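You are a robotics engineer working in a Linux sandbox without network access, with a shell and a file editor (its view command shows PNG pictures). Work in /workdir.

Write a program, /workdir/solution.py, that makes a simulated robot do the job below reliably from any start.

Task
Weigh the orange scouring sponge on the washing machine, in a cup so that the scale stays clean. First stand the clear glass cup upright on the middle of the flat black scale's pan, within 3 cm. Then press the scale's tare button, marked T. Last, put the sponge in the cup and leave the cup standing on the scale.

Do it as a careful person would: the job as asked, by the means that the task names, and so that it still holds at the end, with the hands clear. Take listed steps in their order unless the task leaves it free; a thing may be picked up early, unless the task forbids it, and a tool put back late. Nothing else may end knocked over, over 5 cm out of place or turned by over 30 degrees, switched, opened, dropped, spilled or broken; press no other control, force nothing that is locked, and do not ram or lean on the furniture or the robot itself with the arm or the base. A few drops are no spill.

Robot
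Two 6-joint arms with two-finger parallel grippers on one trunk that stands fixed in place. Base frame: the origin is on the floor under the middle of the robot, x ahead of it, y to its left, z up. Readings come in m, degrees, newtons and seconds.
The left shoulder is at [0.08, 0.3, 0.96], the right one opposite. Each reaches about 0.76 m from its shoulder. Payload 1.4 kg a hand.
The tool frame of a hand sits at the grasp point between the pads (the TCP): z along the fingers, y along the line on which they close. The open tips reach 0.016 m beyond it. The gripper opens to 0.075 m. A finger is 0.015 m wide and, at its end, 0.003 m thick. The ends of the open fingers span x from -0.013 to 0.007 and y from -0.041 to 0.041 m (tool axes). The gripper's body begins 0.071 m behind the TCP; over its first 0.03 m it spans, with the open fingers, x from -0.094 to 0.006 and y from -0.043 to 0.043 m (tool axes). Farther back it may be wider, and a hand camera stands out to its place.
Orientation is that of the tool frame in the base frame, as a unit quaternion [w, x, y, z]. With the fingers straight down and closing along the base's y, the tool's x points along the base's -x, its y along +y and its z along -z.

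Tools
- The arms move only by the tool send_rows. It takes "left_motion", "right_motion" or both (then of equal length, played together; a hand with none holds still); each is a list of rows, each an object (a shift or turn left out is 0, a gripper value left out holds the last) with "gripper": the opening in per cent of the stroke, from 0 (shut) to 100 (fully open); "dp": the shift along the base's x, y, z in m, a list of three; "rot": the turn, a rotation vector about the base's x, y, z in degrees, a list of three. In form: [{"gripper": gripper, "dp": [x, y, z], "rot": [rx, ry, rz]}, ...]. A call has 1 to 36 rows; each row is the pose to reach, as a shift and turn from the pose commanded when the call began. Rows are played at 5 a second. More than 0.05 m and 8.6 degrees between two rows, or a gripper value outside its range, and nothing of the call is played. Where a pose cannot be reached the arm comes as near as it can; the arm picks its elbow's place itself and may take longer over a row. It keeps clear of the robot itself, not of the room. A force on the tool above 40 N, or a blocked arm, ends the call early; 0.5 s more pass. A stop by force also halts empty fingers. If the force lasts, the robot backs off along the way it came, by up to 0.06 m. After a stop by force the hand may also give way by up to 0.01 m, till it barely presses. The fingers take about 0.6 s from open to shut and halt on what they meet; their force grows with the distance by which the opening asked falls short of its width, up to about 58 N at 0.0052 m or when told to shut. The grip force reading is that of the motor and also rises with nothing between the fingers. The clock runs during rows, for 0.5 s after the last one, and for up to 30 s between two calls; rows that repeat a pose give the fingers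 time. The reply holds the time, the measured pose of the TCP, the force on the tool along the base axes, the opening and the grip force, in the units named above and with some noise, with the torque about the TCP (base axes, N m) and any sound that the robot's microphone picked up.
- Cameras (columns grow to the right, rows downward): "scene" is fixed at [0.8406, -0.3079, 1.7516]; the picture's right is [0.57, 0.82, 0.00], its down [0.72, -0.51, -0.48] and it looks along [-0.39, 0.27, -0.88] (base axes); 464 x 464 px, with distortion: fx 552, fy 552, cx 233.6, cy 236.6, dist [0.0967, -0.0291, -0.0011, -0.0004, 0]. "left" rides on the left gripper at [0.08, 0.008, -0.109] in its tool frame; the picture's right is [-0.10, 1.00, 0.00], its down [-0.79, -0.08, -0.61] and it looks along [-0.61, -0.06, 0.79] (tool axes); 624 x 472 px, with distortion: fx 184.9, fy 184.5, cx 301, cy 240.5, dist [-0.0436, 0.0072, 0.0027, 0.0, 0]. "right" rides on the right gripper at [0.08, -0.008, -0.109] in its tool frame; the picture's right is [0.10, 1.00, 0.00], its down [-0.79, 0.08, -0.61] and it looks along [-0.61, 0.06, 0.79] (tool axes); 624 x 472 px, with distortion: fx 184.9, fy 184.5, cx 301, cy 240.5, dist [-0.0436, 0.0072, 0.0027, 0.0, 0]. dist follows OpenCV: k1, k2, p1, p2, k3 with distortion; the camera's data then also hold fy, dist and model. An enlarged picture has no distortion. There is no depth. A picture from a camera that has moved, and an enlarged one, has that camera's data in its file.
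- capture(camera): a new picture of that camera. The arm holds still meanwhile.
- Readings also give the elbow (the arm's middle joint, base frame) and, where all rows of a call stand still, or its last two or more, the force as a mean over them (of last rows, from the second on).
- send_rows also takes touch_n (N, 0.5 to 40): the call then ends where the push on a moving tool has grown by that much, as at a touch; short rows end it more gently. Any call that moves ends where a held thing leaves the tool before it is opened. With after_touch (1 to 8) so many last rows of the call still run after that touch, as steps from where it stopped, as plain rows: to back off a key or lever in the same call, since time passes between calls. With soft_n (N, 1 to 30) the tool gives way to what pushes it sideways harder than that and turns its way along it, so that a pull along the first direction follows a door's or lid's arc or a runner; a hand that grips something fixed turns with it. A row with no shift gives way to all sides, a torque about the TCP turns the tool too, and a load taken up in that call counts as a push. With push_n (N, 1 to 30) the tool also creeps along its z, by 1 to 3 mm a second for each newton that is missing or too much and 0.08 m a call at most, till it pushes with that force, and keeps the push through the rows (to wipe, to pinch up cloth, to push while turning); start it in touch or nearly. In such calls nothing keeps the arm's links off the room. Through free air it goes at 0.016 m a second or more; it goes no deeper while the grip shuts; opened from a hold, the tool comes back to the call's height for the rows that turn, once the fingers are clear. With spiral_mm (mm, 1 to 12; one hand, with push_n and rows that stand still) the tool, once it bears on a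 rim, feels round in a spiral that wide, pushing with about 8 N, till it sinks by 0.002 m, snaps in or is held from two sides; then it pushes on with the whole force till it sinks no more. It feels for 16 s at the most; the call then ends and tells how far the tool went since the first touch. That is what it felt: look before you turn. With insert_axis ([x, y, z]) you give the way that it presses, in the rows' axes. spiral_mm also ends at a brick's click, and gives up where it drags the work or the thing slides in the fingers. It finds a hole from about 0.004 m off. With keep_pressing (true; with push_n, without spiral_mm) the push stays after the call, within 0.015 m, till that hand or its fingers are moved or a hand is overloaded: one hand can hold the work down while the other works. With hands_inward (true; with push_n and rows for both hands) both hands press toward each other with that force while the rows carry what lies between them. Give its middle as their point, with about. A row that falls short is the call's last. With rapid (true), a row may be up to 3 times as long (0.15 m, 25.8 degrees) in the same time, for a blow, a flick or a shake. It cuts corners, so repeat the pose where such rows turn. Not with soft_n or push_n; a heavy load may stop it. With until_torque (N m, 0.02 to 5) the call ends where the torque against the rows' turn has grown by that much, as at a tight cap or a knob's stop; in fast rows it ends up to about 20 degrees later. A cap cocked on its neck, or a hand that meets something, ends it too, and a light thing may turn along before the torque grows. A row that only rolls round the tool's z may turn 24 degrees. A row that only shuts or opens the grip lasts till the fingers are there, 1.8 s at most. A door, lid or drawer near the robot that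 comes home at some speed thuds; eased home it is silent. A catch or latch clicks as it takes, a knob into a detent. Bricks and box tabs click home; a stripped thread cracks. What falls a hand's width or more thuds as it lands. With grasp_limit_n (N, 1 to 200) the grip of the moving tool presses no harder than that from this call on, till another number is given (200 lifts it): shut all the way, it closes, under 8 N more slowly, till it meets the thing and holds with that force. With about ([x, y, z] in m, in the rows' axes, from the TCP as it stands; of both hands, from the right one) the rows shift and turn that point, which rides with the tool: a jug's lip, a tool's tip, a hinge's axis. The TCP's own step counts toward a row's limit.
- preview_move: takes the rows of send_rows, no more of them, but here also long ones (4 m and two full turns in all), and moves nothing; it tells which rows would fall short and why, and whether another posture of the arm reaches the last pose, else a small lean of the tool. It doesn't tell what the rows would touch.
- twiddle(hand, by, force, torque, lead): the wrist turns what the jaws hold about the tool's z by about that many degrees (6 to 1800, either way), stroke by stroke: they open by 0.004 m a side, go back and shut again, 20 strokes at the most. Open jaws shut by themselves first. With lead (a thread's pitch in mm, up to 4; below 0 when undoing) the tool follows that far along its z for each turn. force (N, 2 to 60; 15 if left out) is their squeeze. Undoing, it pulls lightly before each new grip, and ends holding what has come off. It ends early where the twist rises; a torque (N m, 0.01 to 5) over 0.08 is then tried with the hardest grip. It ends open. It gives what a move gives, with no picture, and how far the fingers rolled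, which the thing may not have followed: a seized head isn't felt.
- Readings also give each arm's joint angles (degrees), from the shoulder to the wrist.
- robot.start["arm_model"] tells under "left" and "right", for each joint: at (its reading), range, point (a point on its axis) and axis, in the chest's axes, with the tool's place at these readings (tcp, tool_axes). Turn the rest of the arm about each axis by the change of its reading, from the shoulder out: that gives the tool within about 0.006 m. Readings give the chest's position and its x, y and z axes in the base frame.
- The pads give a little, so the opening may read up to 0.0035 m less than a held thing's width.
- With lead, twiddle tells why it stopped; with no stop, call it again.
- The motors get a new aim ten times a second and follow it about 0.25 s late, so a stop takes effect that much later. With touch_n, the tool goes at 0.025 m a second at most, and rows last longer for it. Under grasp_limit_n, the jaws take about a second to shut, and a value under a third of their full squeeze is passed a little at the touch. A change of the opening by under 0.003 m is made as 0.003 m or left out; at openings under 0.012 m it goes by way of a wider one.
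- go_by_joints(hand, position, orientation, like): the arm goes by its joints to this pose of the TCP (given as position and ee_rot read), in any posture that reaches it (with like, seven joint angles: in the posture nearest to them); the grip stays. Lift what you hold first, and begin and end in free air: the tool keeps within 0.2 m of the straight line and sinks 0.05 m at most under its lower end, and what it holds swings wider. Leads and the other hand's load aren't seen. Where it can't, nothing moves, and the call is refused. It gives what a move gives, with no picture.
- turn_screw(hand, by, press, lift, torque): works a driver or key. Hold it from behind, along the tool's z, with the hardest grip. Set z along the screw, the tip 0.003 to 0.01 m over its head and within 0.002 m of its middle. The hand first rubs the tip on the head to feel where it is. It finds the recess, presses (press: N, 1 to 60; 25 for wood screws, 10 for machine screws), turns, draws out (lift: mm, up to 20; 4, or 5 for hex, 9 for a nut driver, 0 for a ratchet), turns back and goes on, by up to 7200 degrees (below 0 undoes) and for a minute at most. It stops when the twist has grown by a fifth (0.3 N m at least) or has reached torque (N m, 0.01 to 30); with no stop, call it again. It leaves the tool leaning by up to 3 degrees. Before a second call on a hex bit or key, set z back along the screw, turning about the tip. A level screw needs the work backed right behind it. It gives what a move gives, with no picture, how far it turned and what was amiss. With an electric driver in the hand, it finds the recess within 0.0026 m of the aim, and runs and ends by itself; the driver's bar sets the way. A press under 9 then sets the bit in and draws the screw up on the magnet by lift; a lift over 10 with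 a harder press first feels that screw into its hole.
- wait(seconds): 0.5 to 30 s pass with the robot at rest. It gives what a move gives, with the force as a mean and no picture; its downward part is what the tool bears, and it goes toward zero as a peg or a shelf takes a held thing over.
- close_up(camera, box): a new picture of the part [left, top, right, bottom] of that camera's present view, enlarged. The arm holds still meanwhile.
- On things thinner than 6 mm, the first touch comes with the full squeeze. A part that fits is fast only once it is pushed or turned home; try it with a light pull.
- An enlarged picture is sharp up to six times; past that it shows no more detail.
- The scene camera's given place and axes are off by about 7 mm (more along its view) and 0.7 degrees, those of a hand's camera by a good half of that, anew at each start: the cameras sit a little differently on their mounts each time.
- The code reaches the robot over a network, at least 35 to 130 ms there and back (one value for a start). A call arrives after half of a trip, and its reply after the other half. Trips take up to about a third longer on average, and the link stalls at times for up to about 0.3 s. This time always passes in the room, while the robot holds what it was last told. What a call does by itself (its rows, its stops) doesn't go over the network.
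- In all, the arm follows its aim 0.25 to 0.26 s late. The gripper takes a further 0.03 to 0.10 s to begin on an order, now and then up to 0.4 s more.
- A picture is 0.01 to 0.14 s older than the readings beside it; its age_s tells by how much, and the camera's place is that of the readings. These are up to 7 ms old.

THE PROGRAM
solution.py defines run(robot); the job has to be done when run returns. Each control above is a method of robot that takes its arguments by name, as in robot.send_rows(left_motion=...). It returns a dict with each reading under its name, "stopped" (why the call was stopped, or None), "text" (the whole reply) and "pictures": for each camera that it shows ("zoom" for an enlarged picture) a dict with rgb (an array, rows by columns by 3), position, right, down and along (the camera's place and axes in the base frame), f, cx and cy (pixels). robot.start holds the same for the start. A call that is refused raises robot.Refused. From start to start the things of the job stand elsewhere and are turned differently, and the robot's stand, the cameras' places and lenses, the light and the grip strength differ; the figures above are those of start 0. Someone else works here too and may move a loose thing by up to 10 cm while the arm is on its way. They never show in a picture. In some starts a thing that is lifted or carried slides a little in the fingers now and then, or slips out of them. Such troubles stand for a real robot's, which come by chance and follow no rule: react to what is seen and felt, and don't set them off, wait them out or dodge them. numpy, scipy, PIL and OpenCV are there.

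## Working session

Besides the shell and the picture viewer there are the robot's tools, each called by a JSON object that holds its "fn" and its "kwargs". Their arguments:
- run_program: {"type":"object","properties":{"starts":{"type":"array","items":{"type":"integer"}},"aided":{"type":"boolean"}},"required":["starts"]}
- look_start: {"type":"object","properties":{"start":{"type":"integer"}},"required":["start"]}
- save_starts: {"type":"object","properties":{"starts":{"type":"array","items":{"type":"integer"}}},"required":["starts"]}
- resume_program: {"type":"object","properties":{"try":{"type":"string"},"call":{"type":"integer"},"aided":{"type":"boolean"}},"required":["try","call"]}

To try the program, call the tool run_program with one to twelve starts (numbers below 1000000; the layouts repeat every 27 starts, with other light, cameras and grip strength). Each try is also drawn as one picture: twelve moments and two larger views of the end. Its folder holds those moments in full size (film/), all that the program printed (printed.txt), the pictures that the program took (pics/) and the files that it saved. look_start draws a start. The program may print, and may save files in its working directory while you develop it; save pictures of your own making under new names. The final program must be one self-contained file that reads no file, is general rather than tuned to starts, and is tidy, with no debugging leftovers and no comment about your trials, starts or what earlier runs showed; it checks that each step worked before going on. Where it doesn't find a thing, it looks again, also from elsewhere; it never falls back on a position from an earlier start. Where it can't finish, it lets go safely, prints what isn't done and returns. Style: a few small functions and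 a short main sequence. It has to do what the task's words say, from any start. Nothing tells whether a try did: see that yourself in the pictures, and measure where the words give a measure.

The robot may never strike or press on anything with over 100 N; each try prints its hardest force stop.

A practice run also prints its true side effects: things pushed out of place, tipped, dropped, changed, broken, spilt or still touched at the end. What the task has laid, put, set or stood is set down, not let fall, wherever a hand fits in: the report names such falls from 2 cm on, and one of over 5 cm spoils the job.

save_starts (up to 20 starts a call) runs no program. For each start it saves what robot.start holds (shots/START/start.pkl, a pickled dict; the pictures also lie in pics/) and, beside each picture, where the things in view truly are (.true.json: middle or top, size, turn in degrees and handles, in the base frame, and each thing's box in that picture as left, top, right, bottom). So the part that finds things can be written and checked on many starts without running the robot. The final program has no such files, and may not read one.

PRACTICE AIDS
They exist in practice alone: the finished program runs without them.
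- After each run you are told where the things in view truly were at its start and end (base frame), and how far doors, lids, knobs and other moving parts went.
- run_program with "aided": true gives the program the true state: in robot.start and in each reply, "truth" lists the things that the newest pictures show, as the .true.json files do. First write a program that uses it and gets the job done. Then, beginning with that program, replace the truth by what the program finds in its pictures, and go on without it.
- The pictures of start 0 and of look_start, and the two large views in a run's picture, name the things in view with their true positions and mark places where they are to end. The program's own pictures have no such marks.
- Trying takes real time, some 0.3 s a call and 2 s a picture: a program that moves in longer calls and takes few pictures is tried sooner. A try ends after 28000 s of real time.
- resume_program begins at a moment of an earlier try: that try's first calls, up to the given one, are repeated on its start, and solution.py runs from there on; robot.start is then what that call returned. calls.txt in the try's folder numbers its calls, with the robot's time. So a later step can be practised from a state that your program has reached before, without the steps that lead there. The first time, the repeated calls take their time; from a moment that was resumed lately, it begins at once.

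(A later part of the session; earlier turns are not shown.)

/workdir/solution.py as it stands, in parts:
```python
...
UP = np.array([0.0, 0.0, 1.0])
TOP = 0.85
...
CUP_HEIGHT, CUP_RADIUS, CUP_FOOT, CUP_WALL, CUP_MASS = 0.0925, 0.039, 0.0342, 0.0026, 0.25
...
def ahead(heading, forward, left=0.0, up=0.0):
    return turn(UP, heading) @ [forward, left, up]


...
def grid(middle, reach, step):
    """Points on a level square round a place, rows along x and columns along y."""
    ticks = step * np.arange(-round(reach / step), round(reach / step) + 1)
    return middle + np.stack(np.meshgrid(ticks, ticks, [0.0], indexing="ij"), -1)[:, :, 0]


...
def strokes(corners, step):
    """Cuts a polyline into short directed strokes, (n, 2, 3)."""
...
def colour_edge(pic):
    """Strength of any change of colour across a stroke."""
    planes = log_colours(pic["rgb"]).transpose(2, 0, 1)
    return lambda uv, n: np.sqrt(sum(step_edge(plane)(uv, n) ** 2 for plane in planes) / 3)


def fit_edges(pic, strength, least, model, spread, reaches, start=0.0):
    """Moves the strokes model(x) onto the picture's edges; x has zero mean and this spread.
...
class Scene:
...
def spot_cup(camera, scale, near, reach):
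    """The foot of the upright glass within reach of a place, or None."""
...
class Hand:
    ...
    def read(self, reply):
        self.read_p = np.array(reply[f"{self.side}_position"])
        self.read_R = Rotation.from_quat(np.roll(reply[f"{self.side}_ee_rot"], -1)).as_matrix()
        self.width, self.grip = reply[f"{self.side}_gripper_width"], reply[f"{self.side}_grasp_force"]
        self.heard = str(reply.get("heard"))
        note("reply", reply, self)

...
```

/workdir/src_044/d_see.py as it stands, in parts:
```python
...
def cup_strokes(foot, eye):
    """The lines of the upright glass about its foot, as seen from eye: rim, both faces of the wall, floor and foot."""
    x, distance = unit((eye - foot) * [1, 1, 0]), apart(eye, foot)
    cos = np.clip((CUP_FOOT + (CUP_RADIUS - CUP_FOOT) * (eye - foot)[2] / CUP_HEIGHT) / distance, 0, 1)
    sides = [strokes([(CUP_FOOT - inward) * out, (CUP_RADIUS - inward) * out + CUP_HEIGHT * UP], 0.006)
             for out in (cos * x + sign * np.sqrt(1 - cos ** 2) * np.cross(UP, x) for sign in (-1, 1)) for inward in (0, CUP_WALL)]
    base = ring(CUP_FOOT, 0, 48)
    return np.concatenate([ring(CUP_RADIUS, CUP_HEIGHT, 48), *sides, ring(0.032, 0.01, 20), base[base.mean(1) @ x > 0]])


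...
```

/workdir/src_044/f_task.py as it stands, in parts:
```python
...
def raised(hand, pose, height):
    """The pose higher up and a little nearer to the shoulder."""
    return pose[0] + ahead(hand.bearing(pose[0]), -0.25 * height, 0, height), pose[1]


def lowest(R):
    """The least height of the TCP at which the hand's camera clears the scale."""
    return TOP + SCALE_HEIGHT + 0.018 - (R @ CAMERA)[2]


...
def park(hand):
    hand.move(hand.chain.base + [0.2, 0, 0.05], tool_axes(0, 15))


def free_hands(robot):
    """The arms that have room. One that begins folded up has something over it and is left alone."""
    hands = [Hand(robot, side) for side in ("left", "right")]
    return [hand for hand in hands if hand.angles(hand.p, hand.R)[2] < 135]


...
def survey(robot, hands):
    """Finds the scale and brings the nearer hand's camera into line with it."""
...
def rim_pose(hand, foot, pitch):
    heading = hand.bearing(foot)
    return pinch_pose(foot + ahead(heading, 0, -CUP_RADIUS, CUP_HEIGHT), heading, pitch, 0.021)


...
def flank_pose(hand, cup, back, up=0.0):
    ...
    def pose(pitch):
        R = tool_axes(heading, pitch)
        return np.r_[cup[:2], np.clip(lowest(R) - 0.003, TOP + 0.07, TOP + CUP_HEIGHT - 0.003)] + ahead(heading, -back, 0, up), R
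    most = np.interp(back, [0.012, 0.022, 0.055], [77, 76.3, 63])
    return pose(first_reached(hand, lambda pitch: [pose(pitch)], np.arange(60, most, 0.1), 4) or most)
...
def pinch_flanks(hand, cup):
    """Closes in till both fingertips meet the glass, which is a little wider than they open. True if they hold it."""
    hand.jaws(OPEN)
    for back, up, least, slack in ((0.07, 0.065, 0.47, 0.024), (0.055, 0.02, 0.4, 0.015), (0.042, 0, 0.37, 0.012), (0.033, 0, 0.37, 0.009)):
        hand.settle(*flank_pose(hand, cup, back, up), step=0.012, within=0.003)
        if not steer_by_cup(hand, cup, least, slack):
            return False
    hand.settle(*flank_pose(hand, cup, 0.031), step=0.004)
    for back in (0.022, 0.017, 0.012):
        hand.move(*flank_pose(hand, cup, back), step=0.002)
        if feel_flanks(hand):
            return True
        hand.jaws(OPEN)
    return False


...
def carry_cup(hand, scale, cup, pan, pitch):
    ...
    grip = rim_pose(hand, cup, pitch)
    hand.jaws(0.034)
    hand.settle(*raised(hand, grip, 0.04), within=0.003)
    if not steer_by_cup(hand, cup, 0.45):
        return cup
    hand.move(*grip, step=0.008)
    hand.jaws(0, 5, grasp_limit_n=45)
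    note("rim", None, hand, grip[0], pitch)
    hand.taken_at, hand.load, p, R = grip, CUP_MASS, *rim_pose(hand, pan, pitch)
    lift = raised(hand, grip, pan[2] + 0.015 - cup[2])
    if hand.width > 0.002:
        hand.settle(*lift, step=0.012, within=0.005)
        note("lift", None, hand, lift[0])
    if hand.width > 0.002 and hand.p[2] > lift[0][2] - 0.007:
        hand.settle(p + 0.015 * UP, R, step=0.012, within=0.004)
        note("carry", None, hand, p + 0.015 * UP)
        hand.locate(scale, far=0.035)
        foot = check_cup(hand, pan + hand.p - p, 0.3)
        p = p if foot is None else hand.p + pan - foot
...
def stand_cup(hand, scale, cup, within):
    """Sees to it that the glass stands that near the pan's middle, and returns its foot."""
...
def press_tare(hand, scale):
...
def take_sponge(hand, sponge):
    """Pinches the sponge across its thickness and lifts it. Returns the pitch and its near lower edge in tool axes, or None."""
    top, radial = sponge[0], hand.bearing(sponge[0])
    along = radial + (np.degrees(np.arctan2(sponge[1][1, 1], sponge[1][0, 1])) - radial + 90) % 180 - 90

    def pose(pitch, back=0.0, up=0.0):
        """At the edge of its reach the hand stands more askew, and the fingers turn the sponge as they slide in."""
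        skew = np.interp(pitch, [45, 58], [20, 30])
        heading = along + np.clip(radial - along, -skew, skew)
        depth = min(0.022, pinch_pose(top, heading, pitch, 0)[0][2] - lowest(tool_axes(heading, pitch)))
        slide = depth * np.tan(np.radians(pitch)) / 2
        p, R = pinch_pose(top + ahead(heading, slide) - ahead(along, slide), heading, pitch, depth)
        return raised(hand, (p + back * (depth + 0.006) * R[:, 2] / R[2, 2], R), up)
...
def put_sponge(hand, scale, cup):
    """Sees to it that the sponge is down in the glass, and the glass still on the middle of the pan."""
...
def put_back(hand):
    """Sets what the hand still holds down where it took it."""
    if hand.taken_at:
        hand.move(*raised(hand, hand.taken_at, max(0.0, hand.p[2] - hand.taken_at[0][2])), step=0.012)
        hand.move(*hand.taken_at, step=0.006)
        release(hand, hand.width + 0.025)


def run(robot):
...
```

```bash
cd /workdir && cat src/e_hand.py src/note.py; cat dev/sum.py; ls runs | tail -20
```

```text
# ---- The arm

class Chain:
    """Closed-form kinematics of one arm, built from its arm model."""

    def __init__(self, model, chest):
        point, axis = np.array(model["point"]) + chest, np.array(model["axis"])
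        tcp, axes = np.array(model["tcp"]) + chest, np.array(model["tool_axes"]).T
        along = np.linalg.lstsq(np.c_[axis[5], -axis[6]], point[6] - point[5], rcond=None)[0][0]
        wrist = point[5] + along * axis[5]
        self.base = np.r_[point[0][:2], point[1][2]]
        self.ahead, *self.links = np.linalg.norm(np.diff([self.base, *point[[1, 3, 4]], wrist], axis=0), axis=1)
        self.wrist = axes.T @ (wrist - tcp)
        joints = [0, 1, 3, 4, 5, 6]
        self.low, self.high = np.array(model["range"])[joints].T + self.angles(tcp, axes) - np.array(model["at"])[joints]
        self.low[2] = 0.0

    def angles(self, p, R):
        """Joint angles for a pose, or for the nearest one that leaves the elbow a little bent."""
        upper, fore, link = self.links
        w = p + R @ self.wrist - self.base
        heading = np.arctan2(w[1], w[0])
        slope, swing, roll = Rotation.from_matrix(turn(UP, -np.degrees(heading)) @ R).as_euler("YXZ")
        slope %= 2 * np.pi
        out, up = np.hypot(*w[:2]) - self.ahead - link * np.sin(slope), w[2] - link * np.cos(slope)
        elbow = np.arccos(np.clip((out ** 2 + up ** 2 - upper ** 2 - fore ** 2) / (2 * upper * fore), -1, 0.995))
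        lift = np.arctan2(out, up) - np.arctan2(fore * np.sin(elbow), upper + fore * np.cos(elbow))
        return np.degrees([heading, lift, elbow, slope - lift - elbow, -swing, roll])

    def pose(self, q):
        slopes = np.radians(np.cumsum(q[1:4]))
        R = turn(UP, q[0]) @ Rotation.from_euler("YXZ", [sum(q[1:4]), -q[4], q[5]], degrees=True).as_matrix()
        w = ahead(q[0], self.ahead + self.links @ np.sin(slopes), 0, self.links @ np.cos(slopes))
        return self.base + w - R @ self.wrist, R

    def sag(self, q):
        """How far the joints give under a kilogram in the hand."""
        joints = self.ahead + np.cumsum([0, *(self.links[:2] * np.sin(np.radians(np.cumsum(q[1:3]))))])
        return np.r_[0, JOINT_GIVE * (apart(self.pose(q)[0], self.base) - joints), 0, 0]


class Hand:
    """One arm. Its pose p, R is the reading, corrected by what its camera has seen."""

    def __init__(self, robot, side):
        self.robot, self.side = robot, side
        self.chain = Chain(robot.start["arm_model"][side], np.array(robot.start["chest position"]))
        self.shift, self.offsets, self.mount = np.zeros(3), np.zeros(6), np.zeros(3)
        self.read(robot.start)
        self.aim, self.load, self.taken_at = (self.read_p, self.read_R), 0.0, None
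        self.lens = reframe(robot.start["pictures"][side], self.read_R.T, -self.read_R.T @ self.read_p)

    @property
    def p(self):
        return self.chain.pose(self.chain.angles(self.read_p, self.read_R) + self.offsets)[0] + self.shift

    @property
    def R(self):
        return self.chain.pose(self.chain.angles(self.read_p, self.read_R) + self.offsets)[1]

    def correct(self, p, R):
        """Takes this to be the true pose: a tilt is put down to the wrist, a large turn to the first joint."""
        yaw = turn_between(self.R, R)[2]
        self.offsets[0] += yaw * (abs(yaw) > 6)
        change = self.angles(self.p + (self.R - R) @ self.chain.wrist, R) - self.angles(self.p, self.R)
        self.offsets[3:] += change[1:4].sum(), change[4], change[5]
        self.shift += p - self.p

    def read(self, reply):
        self.read_p = np.array(reply[f"{self.side}_position"])
        self.read_R = Rotation.from_quat(np.roll(reply[f"{self.side}_ee_rot"], -1)).as_matrix()
        self.width, self.grip = reply[f"{self.side}_gripper_width"], reply[f"{self.side}_grasp_force"]
        self.heard = str(reply.get("heard"))
        note("reply", reply, self)

    def angles(self, p, R):
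        return self.chain.angles(p - self.shift, R) - self.offsets

    def reaches(self, poses, room=5):
        """Whether every joint keeps that many degrees from its limits at these poses."""
        q = np.array([self.angles(*pose) for pose in poses])
        return min(np.min(q - self.chain.low), np.min(self.chain.high - q), 0.4 * q[:, 2].min()) > room

    def bearing(self, p):
        return np.degrees(np.arctan2(*(p - self.shift - self.chain.base)[1::-1]))

    def send(self, rows, aim, **options):
        """Plays rows that end at this aim. True if they only stopped since something soft gave way between the fingers."""
        reply = self.robot.send_rows(**{f"{self.side}_motion": rows}, **options)
        self.read(reply)
        self.stopped = reply["stopped"]
        self.aim = (self.read_p, self.read_R) if self.stopped else aim
        return "left the tool" in str(self.stopped) and self.width > 0.002

    def jaws(self, width, rows=3, **options):
        for _ in range(3):
            if not self.send([dict(gripper=100 * width / OPEN)] * rows, self.aim, **options):
                break

    def aims_to(self, p, R, step):
        """Poses to command for a straight move. Each joint is led by its friction's lag, and let go at the end."""
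        way, rot = p - self.p, turn_between(self.R, R)
        n = int(np.clip(np.ceil(max(np.linalg.norm(way) / step, np.linalg.norm(rot) / 4)), 1, 28))
        path = np.array([self.angles(p - t * way, Rotation.from_rotvec(-t * rot, True).as_matrix() @ R)
                         for t in np.linspace(1, 0, n + 1)])
        lead = JOINT_LAG * np.tanh(np.diff(path, axis=0) * min(n, 4) / 0.25)
        last, aims = self.chain.angles(*self.aim), []
        for q in [path[0] + 0.8 * lead[0], *(path[1:] + lead), path[-1] + lead[-1], path[-1]]:
            q = np.clip(q - self.load * self.chain.sag(q), self.chain.low + 2, self.chain.high - 2)
            (p0, R0), (p1, R1) = self.chain.pose(last), self.chain.pose(q)
            pieces = 1 + int(max(np.linalg.norm(p1 - p0) / 0.032, np.linalg.norm(turn_between(R0, R1)) / 6))
            aims += [self.chain.pose(between) for between in np.linspace(last, q, pieces + 1)[1:]]
            last = q
        return aims

    def move(self, p, R, step=0.025):
        for _ in range(3):
            (p0, R0), aims = self.aim, self.aims_to(p, R, step)
            rows = [dict(dp=(aim[0] - p0).tolist(), rot=turn_between(R0, aim[1]).tolist()) for aim in aims[:36]]
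            if not self.send(rows, aims[len(rows) - 1]) and (self.stopped or len(rows) == len(aims)):
                break

    def settle(self, p, R, step=0.025, within=0.002):
        """Moves through free air until the hand is there, learning from its sag what load it bears."""
        p = self.chain.pose(self.chain.angles(p - self.shift, R))[0] + self.shift
        for _ in range(4):
            self.move(p, R, step)
            if self.stopped or np.linalg.norm(p - self.p) < within:
                break
            self.load = np.clip(self.load + 4.5 * (p - self.p)[2], -0.05, 0.5)

    def view(self):
        return reframe(self.lens, self.R, self.p + self.R @ self.mount)

    def look(self, points=None):
        """A new picture with the camera's corrected place."""
        pic = take(self.robot, self.side, self.view(), points)
        now, on_tool = (np.c_[view["right"], view["down"], view["along"]] for view in (pic, self.lens))
        self.read_R = Rotation.from_matrix(now @ np.linalg.inv(on_tool)).as_matrix()
        self.read_p = pic["position"] - self.read_R @ self.lens["position"]
        return {**pic, **{k: self.view()[k] for k in ("position", "right", "down", "along")}}

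    def finger_strokes(self):
        one = strokes(FINGER, 0.003) + [0, self.width / 2, 0]
        return placed((self.p, self.R), np.concatenate([one, one[:, ::-1] * [1, -1, 1]]))

    def measure_mount(self):
        """Finds how the camera sits on the hand from where it sees the fingers. True if it did."""
        pic = self.look(self.finger_strokes())
        lines = self.finger_strokes()
        x, share = fit_edges(pic, colour_edge(pic), 0.06, lambda x: lines + x, [0.004] * 3, [0.01, 0.006, 0.003, 0.002, 0.002])
        note("mount", pic, self, None, share, *(1000 * self.R.T @ x))
        if share > 0.7:
            self.mount = self.mount - self.R.T @ x
        return share > 0.7

    def locate(self, scale, far=0.105):
        """Corrects the hand's pose by the scale's outline, looking that far for it. True if it was found."""
        pic, p = self.look(), self.p
        lines, edge = in_view(pic, scale_strokes(scale, pic["position"])) - p, step_edge(log_colours(pic["rgb"]).mean(2))
        if len(lines) < 50:
            return False

        def model(x):
            return placed((p + x[:3], Rotation.from_rotvec(x[3:]).as_matrix()), lines)
        for reach in sorted({0.0, far}):
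            spread = [0.01 + reach / 4] * 3 + [0.01 if self.offsets.any() and not reach else 0.03] * 3
            fits = [fit_edges(pic, edge, 0.12, model, spread, [0.025, 0.02, 0.012, 0.008, 0.004, 0.002, 0.001], np.r_[start, 0, 0, 0])
                    for start in grid(np.zeros(3), reach, 0.035).reshape(-1, 3)]
            x, share = max(fits, key=lambda fit: fit[1])
            if share > 0.65:
                break
        note("locate", pic, self, None, share, len(lines), *(1000 * x[:3]), *np.degrees(x[3:]))
        if share > 0.5:
            back = Rotation.from_rotvec(-x[3:]).as_matrix()
            self.correct(p - back @ x[:3], back @ self.R)
        return share > 0.5


import pickle
LOG, TRUE, LINES = [], {}, []
VERBOSE = ()
mm = lambda v: ",".join(str(int(round(1000 * a))) for a in np.atleast_1d(v))
def _truth(reply):
    for t in reply.get("truth") or []:
        if not (t["name"] == "tumbler" and "top" in t): TRUE[t["name"]] = t
_take = take
def take(robot, camera, view, points=None):
    class Spy:
        def capture(self, **k): r = robot.capture(**k); _truth(r); return r
        def close_up(self, **k): r = robot.close_up(**k); _truth(r); return r
    return _take(Spy(), camera, view, points)
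def say(*a):
    LINES.append(" ".join(map(str, a))); open("notes.txt", "w").write("\n".join(LINES) + "\n")
def note(tag, pic, cam, place=None, *vals):
    if tag == "reply":
        _truth(pic); cam.last = pic
        if hasattr(cam, "aim"):
            qa, qm = cam.chain.angles(*cam.aim), cam.chain.angles(cam.read_p, cam.read_R); cup = TRUE.get("tumbler")
            open("trace.txt", "a").write(f"{len(LINES)} t{pic.get('clock')} p {mm(cam.p)} p-aim {mm(cam.read_p - cam.aim[0])} load {mm(cam.load)} dq {np.round(qm - qa, 1)} q {np.round(qm)} J {pic[cam.side + '_joint angles']} w {mm(cam.width)}\n")
        if pic.get("stopped") or pic.get("heard"): say("   !", pic.get("clock"), str(pic.get("stopped"))[:70], pic.get("heard"), "w", mm(cam.width))
        return
    ish = isinstance(cam, Hand); out = [tag, "H" if ish else "S", *[round(float(v), 2) for v in vals]]
    cup, sp, bk = TRUE.get("tumbler"), TRUE.get("scouring sponge"), TRUE.get("soap basket")
    if tag == "cup": out += ["at", mm(place)] + (["err", mm(place + [0, 0, 0.046] - cup["centre"]), "tilt", cup["tilt"]] if cup else [])
    elif tag == "sponge": out += ["at", mm(place)] + (["err", mm(place - [0, 0, 0.032] - sp["centre"])] if sp else [])
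    elif tag == "scale": out += ["at", mm(place)]
    elif place is not None: out += ["off", mm(cam.p - place), "w", mm(cam.width), "g", cam.last[cam.side + "_grasp_force"], "F", np.round(cam.last[cam.side + "_wrist_force"]), "L", mm(cam.load)]
    if sp and cup and tag in ("held", "into", "poke", "fill", "turn"):
        A = turn(UP, cam.bearing(np.array(cup["centre"]))) if ish else np.eye(3); rim = np.array(cup["centre"]) + [0, 0, 0.046]
        out += ["| sp", mm(A.T @ (sp["centre"] - rim)), "top", mm(sp["top_z"] - rim[2]), "cup", mm(cup["centre"]), cup["tilt"]]
    if sp and bk and tag in ("sdown", "slift"):
        out += ["| sp-tcp", mm(cam.R.T @ (sp["centre"] - cam.p)), "bk", mm(bk["centre"]), bk["yaw"]]
    say(*out)
    if pic is not None:
        LOG.append(dict(tag=tag, pic={**pic, "rgb": cv2.imencode(".png", pic["rgb"])[1]}, truth=dict(TRUE), place=place, vals=vals, **(dict(p=cam.p, R=cam.R, width=cam.width) if ish else {})))
_run = run
def run(robot):
    try: _run(robot)
    finally: pickle.dump(LOG, open("log.pkl", "wb"))
import sys,glob,re,numpy as np
# compact view of runs: tag sequence, stops, side contact
for d in sorted(glob.glob(f'/workdir/runs/{sys.argv[1]}_start*'),key=lambda d:int(d.split('start')[-1])):
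    try: L=open(d+'/notes.txt').read().splitlines()
    except Exception: print(d,'no notes'); continue
    out=[]
    for l in L:
        w=l.split()
        if w[0]=='!': out.append('['+('click' if 'click' in l else 'thud' if 'thud' in l else ('left%s'%w[-1]) if 'left the' in l else 'BLOCK' if 'blocked' in l else l[4:60])+']')
        elif w[0]=='cup' and float(w[2])<.48: out.append('c'+w[2][1:])
        elif w[0]=='locate' and float(w[2])<.62: out.append('L'+w[2][1:])
        elif w[0]=='mount' and float(w[2])<.75: out.append('M'+w[2][1:])
        elif w[0]=='sponge' and (float(w[2])<.8 or float(w[3])<.7): out.append(f's{w[1]}{w[2]}/{w[3]}')
        elif w[0]=='rim': out.append(f'rim{w[2][:-2]}w{w[6]}')
        elif w[0] in('drag','drag2','carry','press','sgrip','poke','cups'): out.append(w[0])
        elif w[0] in('into','turn') and '|' in l: out.append(w[0][0]+'('+l.split('| sp ')[1].split()[0]+')'+('' if w[-1]=='0' else 'T'+w[-1]))
        elif w[0] in('into','turn'): out.append(w[0][0])
        elif w[0]=='fill': out.append(f'fill{w[2]}/{w[3]}')
    print(d.split('_')[-1],' '.join(out))
038_start91
039_start10
040_start10
040_start64
040_start91
041_start10
041_start118
041_start64
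042_start10
042_start118
042_start64
043_start10
043_start145
043_start64
044_start28
044_start41
044_start44
044_start45
044_start53
044_start54
```

```bash
cd /workdir && ls runs/044_start28 && cat runs/044_start28/printed.txt | tail -5 && python3 dev/sum.py 044 && python3 dev/sum.py 036 && python3 dev/sum.py 035
```

```text
calls.txt
film
film.png
log.pkl
notes.txt
pics
printed.txt
solution.py
trace.txt
Done: the sponge is in the glass on the tared scale.
start28 M.7 cups rim55w7 carry [click] press fill0.0/0.0 sgrip i(-6,1,24) fill0.2/0.17 t(0,-1,14) [left17] t(6,-2,44) t(-6,4,48) t(-5,4,24) fill0.18/0.17 t(3,-1,13) [left18] t(11,-2,41) t(0,0,46) t(1,0,22) fill0.15/0.15 t(8,-3,15) [left18] t(14,1,40) t(4,3,46) t(4,2,18) fill0.33/0.0
start41 cups c.34 c.33 c.24 c.21 c.24 c.21 cups rim45w6 carry [click] press fill0.0/0.0 sS0.59/1.0 sgrip i(3,0,18) fill0.22/0.18 t(0,0,13) [left19] t(16,-4,31) t(6,-2,23) t(5,-2,1)T1 fill0.39/0.0
start44 cups c.1 cups c.4 c.42 c.45 c.47 c.45 drag [left72] drag2 drag c.26 c.14 cups c.36 c.38 drag c.4 c.41 drag [left71] drag2 drag rim57w7 carry c.36 [click] press fill0.0/0.0 sS0.47/0.97 sgrip i(0,1,14) fill0.2/0.13 t(3,-1,12) [left19] t(17,-4,36) t(1,1,26) t(-1,1,-4) fill0.3/0.0
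start45 cups c.06 cups c.45 c.47 c.47 drag drag [left72] drag2 drag c.14 cups drag drag2 drag rim65w8 carry L.57 c.34 [click] press fill0.0/0.0 sS0.26/0.65 sgrip i(4,-2,10) fill0.19/0.13 t(3,0,12) t(19,-5,34) t(4,-2,29) t(4,-1,5) fill0.33/0.0
start53 cups c.46 drag drag2 drag rim65w8 carry c.37 [click] press fill0.0/0.0 sgrip i(1,3,10) fill0.21/0.13 t(3,1,12) t(21,2,34) t(7,5,25) t(3,4,-4) fill0.36/0.0
start54 cups c.08 cups c.47 c.37 c.36 drag c.46 c.39 c.4 drag c.46 c.4 c.41 c.44 c.45 c.45 c.42 drag [left72] drag2 drag c.08 cups c.39 c.42 c.44 c.44 c.39 c.39 drag drag2 drag c.46 c.34 drag c.45 c.39 c.41 c.42 c.43 c.42 c.42 drag drag2 drag rim60w8 carry c.33 [click] press fill0.0/0.0 sS0.51/0.98 [left17] sgrip i(6,3,13) fill0.18/0.14 t(4,0,13) [left18] t(18,-4,33) t(5,-1,23) t(2,0,-9) fill0.35/0.0
start6 cups c.26 c.24 c.1 cups rim25w5 carry [click] press fill0.0/0.0 sgrip i(1,-2,12) fill0.29/0.15 t(3,-2,13) t(16,-5,36) t(-2,0,33) t(-2,0,-14) fill0.34/0.0
start7 cups c.35 c.28 c.23 c.22 c.22 c.21 cups c.36 rim25w5 carry [click] press fill0.0/0.0 sS0.61/0.97 sgrip i(1,3,12) fill0.29/0.16 t(3,0,12) t(16,-3,32) t(0,-1,26) t(-1,-2,-18) fill0.36/0.0
start8 cups rim25w5 carry [click] press fill0.0/0.0 sgrip i(1,0,11) fill0.3/0.14 c.46 c.45 t(3,-1,13) t(18,-3,38) t(-1,-2,31) t(0,-1,-13) fill0.35/0.0
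start11 cups rim25w4 carry [click] press fill0.0/0.0 sgrip i(1,3,11) fill0.29/0.13 t(3,1,12) t(16,0,34) t(0,3,31) t(0,2,-16) fill0.35/0.0
start12 cups c.31 c.12 c.12 cups rim52w6 [left0] c.12 cups rim53w6 carry [click] press fill0.0/0.0 sgrip i(3,-1,11) fill0.29/0.15 t(4,-2,12) [left18] t(18,-6,39) t(1,-2,35) t(0,-3,-12) fill0.35/0.0
start13 cups rim25w5 carry [click] press fill0.0/0.0 sgrip i(3,3,10) fill0.28/0.14 t(3,1,13) t(20,-10,40) t(2,-7,40) t(2,-5,-2) fill0.4/0.0
start16 cups rim33w5 carry [click] press fill0.0/0.0 sgrip i(1,2,11) fill0.28/0.15 t(2,1,12) t(17,-3,39) t(1,1,33) t(0,1,-9) fill0.35/0.0
start23 cups c.32 c.12 c.14 cups rim30w5 carry [click] press fill0.0/0.0 sgrip i(3,1,10) fill0.3/0.14 t(3,-1,12) t(19,-2,38) t(0,-1,31) t(-1,-1,-13) fill0.38/0.0
start2 cups rim25w5 carry [click] press fill0.0/0.0 sgrip i(1,1,11) fill0.29/0.14 t(3,0,12) t(16,-4,35) t(1,0,30) t(0,-1,-15) fill0.36/0.0
start5 cups drag drag2 drag drag drag c.44 cups rim48w7 [left0] carry c.35 rim43w6 carry [click] press fill0.0/0.0 sS0.52/1.0 sgrip i(2,0,11) fill0.2/0.13 t(3,0,12) t(16,-4,29) t(4,-1,20) t(3,-1,-7) fill0.35/0.0
start9 cups c.29 cups c.29 c.18 c.28 c.45 drag drag2 drag rim58w7 carry c.43 [click] press fill0.0/0.0 sgrip i(-2,0,15) fill0.19/0.14 t(3,-1,12) t(21,-10,38) t(5,-8,27) t(2,-5,-4) fill0.32/0.0
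start22 cups c.35 drag c.35 drag c.41 c.43 drag drag2 drag rim57w11 carry c.33 [click] press fill0.0/0.0 [left20] sgrip i(3,1,12) fill0.2/0.14 t(3,0,12) t(16,-3,27) t(4,0,17) t(3,0,-8) fill0.35/0.0
start24 cups rim59w9 carry c.45 [click] press fill0.0/0.0 sgrip i(1,1,10) fill0.21/0.13 t(2,0,12) t(16,-5,31) t(2,-2,23) t(2,-1,-8) fill0.19/0.0
start26 cups c.2 drag c.06 cups c.42 c.39 c.44 drag drag2 drag c.44 c.46 drag drag drag2 drag drag drag rim56w9 carry c.34 rim35w5 carry [click] press fill0.0/0.0 sgrip i(3,0,10) fill0.21/0.14 t(3,0,12) t(17,1,29) t(5,5,16) t(2,4,-12) fill0.36/0.0
```

```bash
cd /workdir && grep -nE '^(turn|into|fill|held|cup|locate|sdown|slift)' runs/044_start28/notes.txt | tail -52 | cut -c1-200; echo; grep -E '^(turn|into|fill)' runs/044_start41/notes.txt | cut -c1-200; echo;  grep -E '^(turn|into|fill)' runs/036_start13/notes.txt | cut -c1-200
```

```text
5:locate H 0.94 162.0 -2.47 5.81 -8.33 0.66 5.91 -0.92
6:cups S 0.53 0.37 0.35
7:cup S 0.65 152.0 at 716,344,857 err -6,-7,7 tilt 0
8:locate H 0.82 103.0 -9.32 1.34 5.51 0.53 -0.64 0.43
9:cup H 0.73 152.0 at 717,354,853 err -5,3,3 tilt 0
10:cup H 0.7 152.0 at 714,356,856 err -8,5,6 tilt 0
11:cup H 0.71 152.0 at 715,356,856 err -7,5,6 tilt 0
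15:locate H 0.78 73.0 13.19 -0.03 -3.19 -0.73 0.25 -0.18
16:cup H 0.51 152.0 at 671,164,877 err -3,-2,-2 tilt 5
19:locate H 0.81 115.0 -8.85 1.05 -0.63 0.63 -0.05 0.28
20:cup H 0.66 152.0 at 678,167,870 err -5,-1,2 tilt 0
21:locate H 0.9 162.0 6.29 -4.75 -1.89 -0.13 0.48 -0.73
24:locate H 0.77 124.0 -5.68 3.08 2.36 0.2 -0.36 0.59
25:cup H 0.66 152.0 at 679,168,869 err -4,0,1 tilt 0
26:fill H 0.0 0.0 | sp 30,-142,-76 top -46 cup 683,168,914 0
31:sdown H 65.0 54.66 off 0,2,1 w 60 g 0.1 F [-17.   5.   0.] L -50 | sp-tcp 26,-6,20 bk 695,19,880 -79.0
33:slift H | sp-tcp 25,2,22 bk 690,21,880 -78.0
34:cup H 0.62 58.0 at 691,162,861 err 8,-6,-7 tilt 0
35:cup H 0.64 58.0 at 691,162,862 err 8,-6,-6 tilt 0
36:held H 65.0 84.0 off -12,6,4 w 19 g 7.6 F [ 3. -1.  0.] L 5 | sp -20,4,83 top 122 cup 683,168,914 0
37:held H off 1,1,-1 w 19 g 8.1 F [ 3.  0. -0.] L 15 | sp -7,2,63 top 102 cup 683,168,914 0
38:into H off 1,-1,2 w 19 g 8.1 F [ 1.  0. -1.] L 15 | sp -6,1,24 top 63 cup 683,168,914 0
39:locate H 0.69 125.0 -12.59 5.67 7.6 0.01 -0.09 0.09
40:cup H 0.59 152.0 at 678,168,871 err -5,0,3 tilt 0
41:fill H 0.2 0.17 | sp 0,-1,14 top 57 cup 683,168,914 0
42:cup H 0.53 93.0 at 679,170,871 err -4,2,3 tilt 0
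43:cup H 0.49 93.0 at 677,172,873 err -6,4,5 tilt 0
44:turn H 60.0 30.0 off -1,-2,-6 w 66 g 0.0 F [ 9. -2.  2.] L 0 | sp 0,-1,14 top 57 cup 683,168,914 0
46:turn H off -1,0,-6 w 19 g 12.8 F [-1. -1. -0.] L 0 | sp 6,-2,44 top 89 cup 683,168,914 0
47:turn H off 0,2,-4 w 19 g 13.5 F [-7.  1. -0.] L 0 | sp -6,4,48 top 92 cup 683,168,914 0
48:turn H off 0,0,6 w 19 g 13.9 F [ 2. -0. -1.] L 0 | sp -5,4,24 top 67 cup 683,168,914 0
49:locate H 0.81 108.0 1.27 -4.33 -2.41 0.03 0.08 -0.02
50:cup H 0.58 152.0 at 679,168,870 err -4,0,2 tilt 0
51:fill H 0.18 0.17 | sp 3,-1,13 top 58 cup 683,168,914 0
52:cup H 0.53 93.0 at 678,172,872 err -5,4,4 tilt 0
53:cup H 0.5 90.0 at 676,172,874 err -7,4,6 tilt 0
54:turn H 60.0 30.0 off 0,-2,0 w 66 g 0.0 F [ 4. -2.  2.] L 13 | sp 3,-1,13 top 58 cup 683,168,914 0
56:turn H off -1,0,-2 w 18 g 12.8 F [-8.  0. -2.] L 13 | sp 11,-2,41 top 86 cup 683,168,914 0
57:turn H off 0,-1,-1 w 18 g 12.1 F [-2.  0.  2.] L 13 | sp 0,0,46 top 88 cup 683,168,914 0
58:turn H off 0,0,8 w 18 g 12.7 F [ 0. -0. -0.] L 13 | sp 1,0,22 top 63 cup 683,168,914 0
59:locate H 0.8 105.0 0.91 -4.89 -3.52 0.09 -0.05 -0.05
60:cup H 0.6 152.0 at 680,168,869 err -3,0,1 tilt 0
61:fill H 0.15 0.15 | sp 8,-3,15 top 61 cup 683,168,914 0
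62:cup H 0.52 99.0 at 677,173,873 err -6,5,5 tilt 0
63:cup H 0.51 94.0 at 678,174,873 err -5,6,5 tilt 0
64:turn H 60.0 30.0 off 0,0,0 w 66 g 0.0 F [ 6. -1.  2.] L 0 | sp 8,-3,15 top 61 cup 683,168,914 0
66:turn H off -1,1,-5 w 18 g 13.4 F [-7.  2. -2.] L 0 | sp 14,1,40 top 81 cup 683,168,914 0
67:turn H off 0,1,-3 w 18 g 13.7 F [-1.  1. -1.] L 0 | sp 4,3,46 top 83 cup 683,168,914 0
68:turn H off 0,0,2 w 18 g 13.1 F [ 3. -1.  0.] L 0 | sp 4,2,18 top 55 cup 683,168,914 0
69:locate H 0.73 110.0 2.89 -5.23 -3.99 -0.06 0.02 0.1
70:cup H 0.64 152.0 at 678,168,871 err -5,0,3 tilt 0
71:fill H 0.33 0.0 | sp 0,-1,-35 top -1 cup 683,168,914 0

fill H 0.0 0.0 | sp 37,-140,-76 top -46 cup 675,168,914 0
into H off -1,0,1 w 19 g 7.5 F [ 2. -1.  0.] L 34 | sp 3,0,18 top 58 cup 675,167,914 0
fill H 0.22 0.18 | sp 0,0,13 top 57 cup 675,167,914 0
turn H 53.0 37.0 off 0,1,1 w 66 g 0.1 F [-9.  0. -3.] L 24 | sp 0,0,13 top 57 cup 675,167,914 0
turn H off -1,0,-3 w 19 g 8.9 F [-8.  1. -2.] L 24 | sp 16,-4,31 top 77 cup 675,167,914 0
turn H off -1,-2,-6 w 19 g 9.0 F [ 2. -1.  1.] L 24 | sp 6,-2,23 top 65 cup 675,167,914 0
turn H off -1,-1,4 w 19 g 9.1 F [-3.  1. -1.] L 24 | sp 5,-2,1 top 42 cup 676,167,915 1
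fill H 0.39 0.0 | sp 0,1,-34 top 2 cup 675,167,914 0

fill H 0.0 0.0 | sp 20,-144,-76 top -46 cup 528,268,914 0
into H off 2,1,4 w 20 g 8.8 F [-1. -0. -2.] L 11 | sp 3,3,10 top 55 cup 528,268,914 0
fill H 0.28 0.14 | sp 3,1,13 top 59 cup 528,268,914 0
turn H 26.0 47.0 off -2,2,-2 w 66 g 0.0 F [ 0. -0.  0.] L -23 | sp 3,1,13 top 59 cup 528,268,914 0
turn H off -1,1,-3 w 20 g 10.0 F [-5.  0. -2.] L -23 | sp 20,-10,40 top 85 cup 528,268,914 0
turn H off -1,0,-2 w 20 g 9.5 F [-0.  0.  1.] L -23 | sp 2,-7,40 top 76 cup 528,268,914 0
turn H off -2,2,-7 w 20 g 11.2 F [ 3.  1. -0.] L -23 | sp 2,-5,-2 top 34 cup 528,268,914 0
fill H 0.4 0.0 | sp 0,0,-39 top -4 cup 528,268,914 0
```

```bash
cd /workdir && python3 - <<'E'
import re
p='src/f_task.py'; s=open(p).read()
s=s.replace('''    hand.taken_at, hand.load, p, R = grip, CUP_MASS, *rim_pose(hand, pan, pitch)
    lift = raised(hand, grip, pan[2] + 0.015 - cup[2])
''','''    hand.taken_at, hand.load = grip, CUP_MASS
    lift, (p, R) = raised(hand, grip, pan[2] + 0.015 - cup[2]), rim_pose(hand, pan, pitch)
''')
s=s.replace('''        return np.r_[cup[:2], np.clip(lowest(R) - 0.003, TOP + 0.07, TOP + CUP_HEIGHT - 0.003)] + ahead(heading, -back, 0, up), R
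''','''        height = np.clip(lowest(R) - 0.003, TOP + 0.07, TOP + CUP_HEIGHT - 0.003)
        return np.r_[cup[:2], height] + ahead(heading, -back, 0, up), R
''')
s=s.replace('''    for back, up, least, slack in ((0.07, 0.065, 0.47, 0.024), (0.055, 0.02, 0.4, 0.015), (0.042, 0, 0.37, 0.012), (0.033, 0, 0.37, 0.009)):
''','''    for back, up, least, slack in ((0.07, 0.065, 0.47, 0.024), (0.055, 0.02, 0.4, 0.015),
                                   (0.042, 0, 0.37, 0.012), (0.033, 0, 0.37, 0.009)):
''')
s=s[:s.index('def run(robot):')]+'''def run(robot):
    hands = free_hands(robot)
    to_do = ["stand the glass on the scale", "press tare", "put the sponge in the glass"]
    try:
        for hand in hands:
            park(hand)
        hand, scale = survey(robot, hands)
        cup = stand_cup(hand, scale, spot_cup(Scene(robot), scale, scale[0], 0.33), within=0.014)
        to_do.pop(0)
        press_tare(hand, scale)
        to_do.pop(0)
        put_sponge(hand, scale, cup)
        print("Done: the sponge is in the glass on the tared scale.")
    except (Unfinished, robot.Refused) as trouble:
        print(f"Not done: {', '.join(to_do)} ({trouble}).")
    for hand in hands:
        put_back(hand)
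        park(hand)
'''
open(p,'w').write(s)
E
bash mk.sh final; awk 'length>125{print FILENAME": "FNR": "length}' solution.py; grep -n 'note' solution.py; python3 -m pyflakes solution.py 2>&1 | head
```

```text
930 solution.py
solution.py: 276: 131
solution.py: 497: 127
solution.py: 513: 134
solution.py: 784: 128
python3.13: No module named pyflakes
```

```bash
cd /workdir && python3 - <<'E'
def rep(p,a,b):
    s=open(p).read(); assert a in s,(p,a); open(p,'w').write(s.replace(a,b))
rep('src/d_see.py','''    sides = [strokes([(CUP_FOOT - inward) * out, (CUP_RADIUS - inward) * out + CUP_HEIGHT * UP], 0.006)
             for out in (cos * x + sign * np.sqrt(1 - cos ** 2) * np.cross(UP, x) for sign in (-1, 1)) for inward in (0, CUP_WALL)]
''','''    flanks = [cos * x + sign * np.sqrt(1 - cos ** 2) * np.cross(UP, x) for sign in (-1, 1)]
    sides = [strokes([(CUP_FOOT - inward) * out, (CUP_RADIUS - inward) * out + CUP_HEIGHT * UP], 0.006)
             for out in flanks for inward in (0, CUP_WALL)]
''')
rep('src/e_hand.py','''        x, share = fit_edges(pic, colour_edge(pic), 0.06, lambda x: lines + x, [0.004] * 3, [0.01, 0.006, 0.003, 0.002, 0.002])
''','''        reaches = [0.01, 0.006, 0.003, 0.002, 0.002]
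        x, share = fit_edges(pic, colour_edge(pic), 0.06, lambda x: lines + x, [0.004] * 3, reaches)
''')
rep('src/e_hand.py','''        for reach in sorted({0.0, far}):
            spread = [0.01 + reach / 4] * 3 + [0.01 if self.offsets.any() and not reach else 0.03] * 3
            fits = [fit_edges(pic, edge, 0.12, model, spread, [0.025, 0.02, 0.012, 0.008, 0.004, 0.002, 0.001], np.r_[start, 0, 0, 0])
                    for start in grid(np.zeros(3), reach, 0.035).reshape(-1, 3)]
''','''        reaches = [0.025, 0.02, 0.012, 0.008, 0.004, 0.002, 0.001]
        for off in (0.0, far):
            spread = [0.01 + off / 4] * 3 + [0.01 if self.offsets.any() and not off else 0.03] * 3
            fits = [fit_edges(pic, edge, 0.12, model, spread, reaches, np.r_[start, 0, 0, 0])
                    for start in grid(np.zeros(3), off, 0.035).reshape(-1, 3)]
''')
rep('src/f_task.py','''    """Pinches the sponge across its thickness and lifts it. Returns the pitch and its near lower edge in tool axes, or None."""
''','''    """Pinches the sponge across its thickness and lifts it.

    Returns the hand's pitch and the sponge's near lower edge in tool axes, or None."""
''')
E
grep -n 'locate(' src/*.py | grep far; bash mk.sh final; awk 'length>125{print FILENAME": "FNR": "length}' solution.py; python3 - <<'E'
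import ast,re
src=open('/workdir/solution.py').read(); t=ast.parse(src)
names=[n.name for n in ast.walk(t) if isinstance(n,(ast.FunctionDef,ast.ClassDef))]+[x.id for n in t.body if isinstance(n,ast.Assign) for tt in n.targets for x in ast.walk(tt) if isinstance(x,ast.Name)]
print([n for n in names if len(re.findall(r'\b'+n+r'\b',src))<2])
E
cp -r src src_045
```

```text
src/e_hand.py:158:    def locate(self, scale, far=0.105):
src/f_task.py:208:        hand.locate(scale, far=0.035)
935 solution.py
['run']
```

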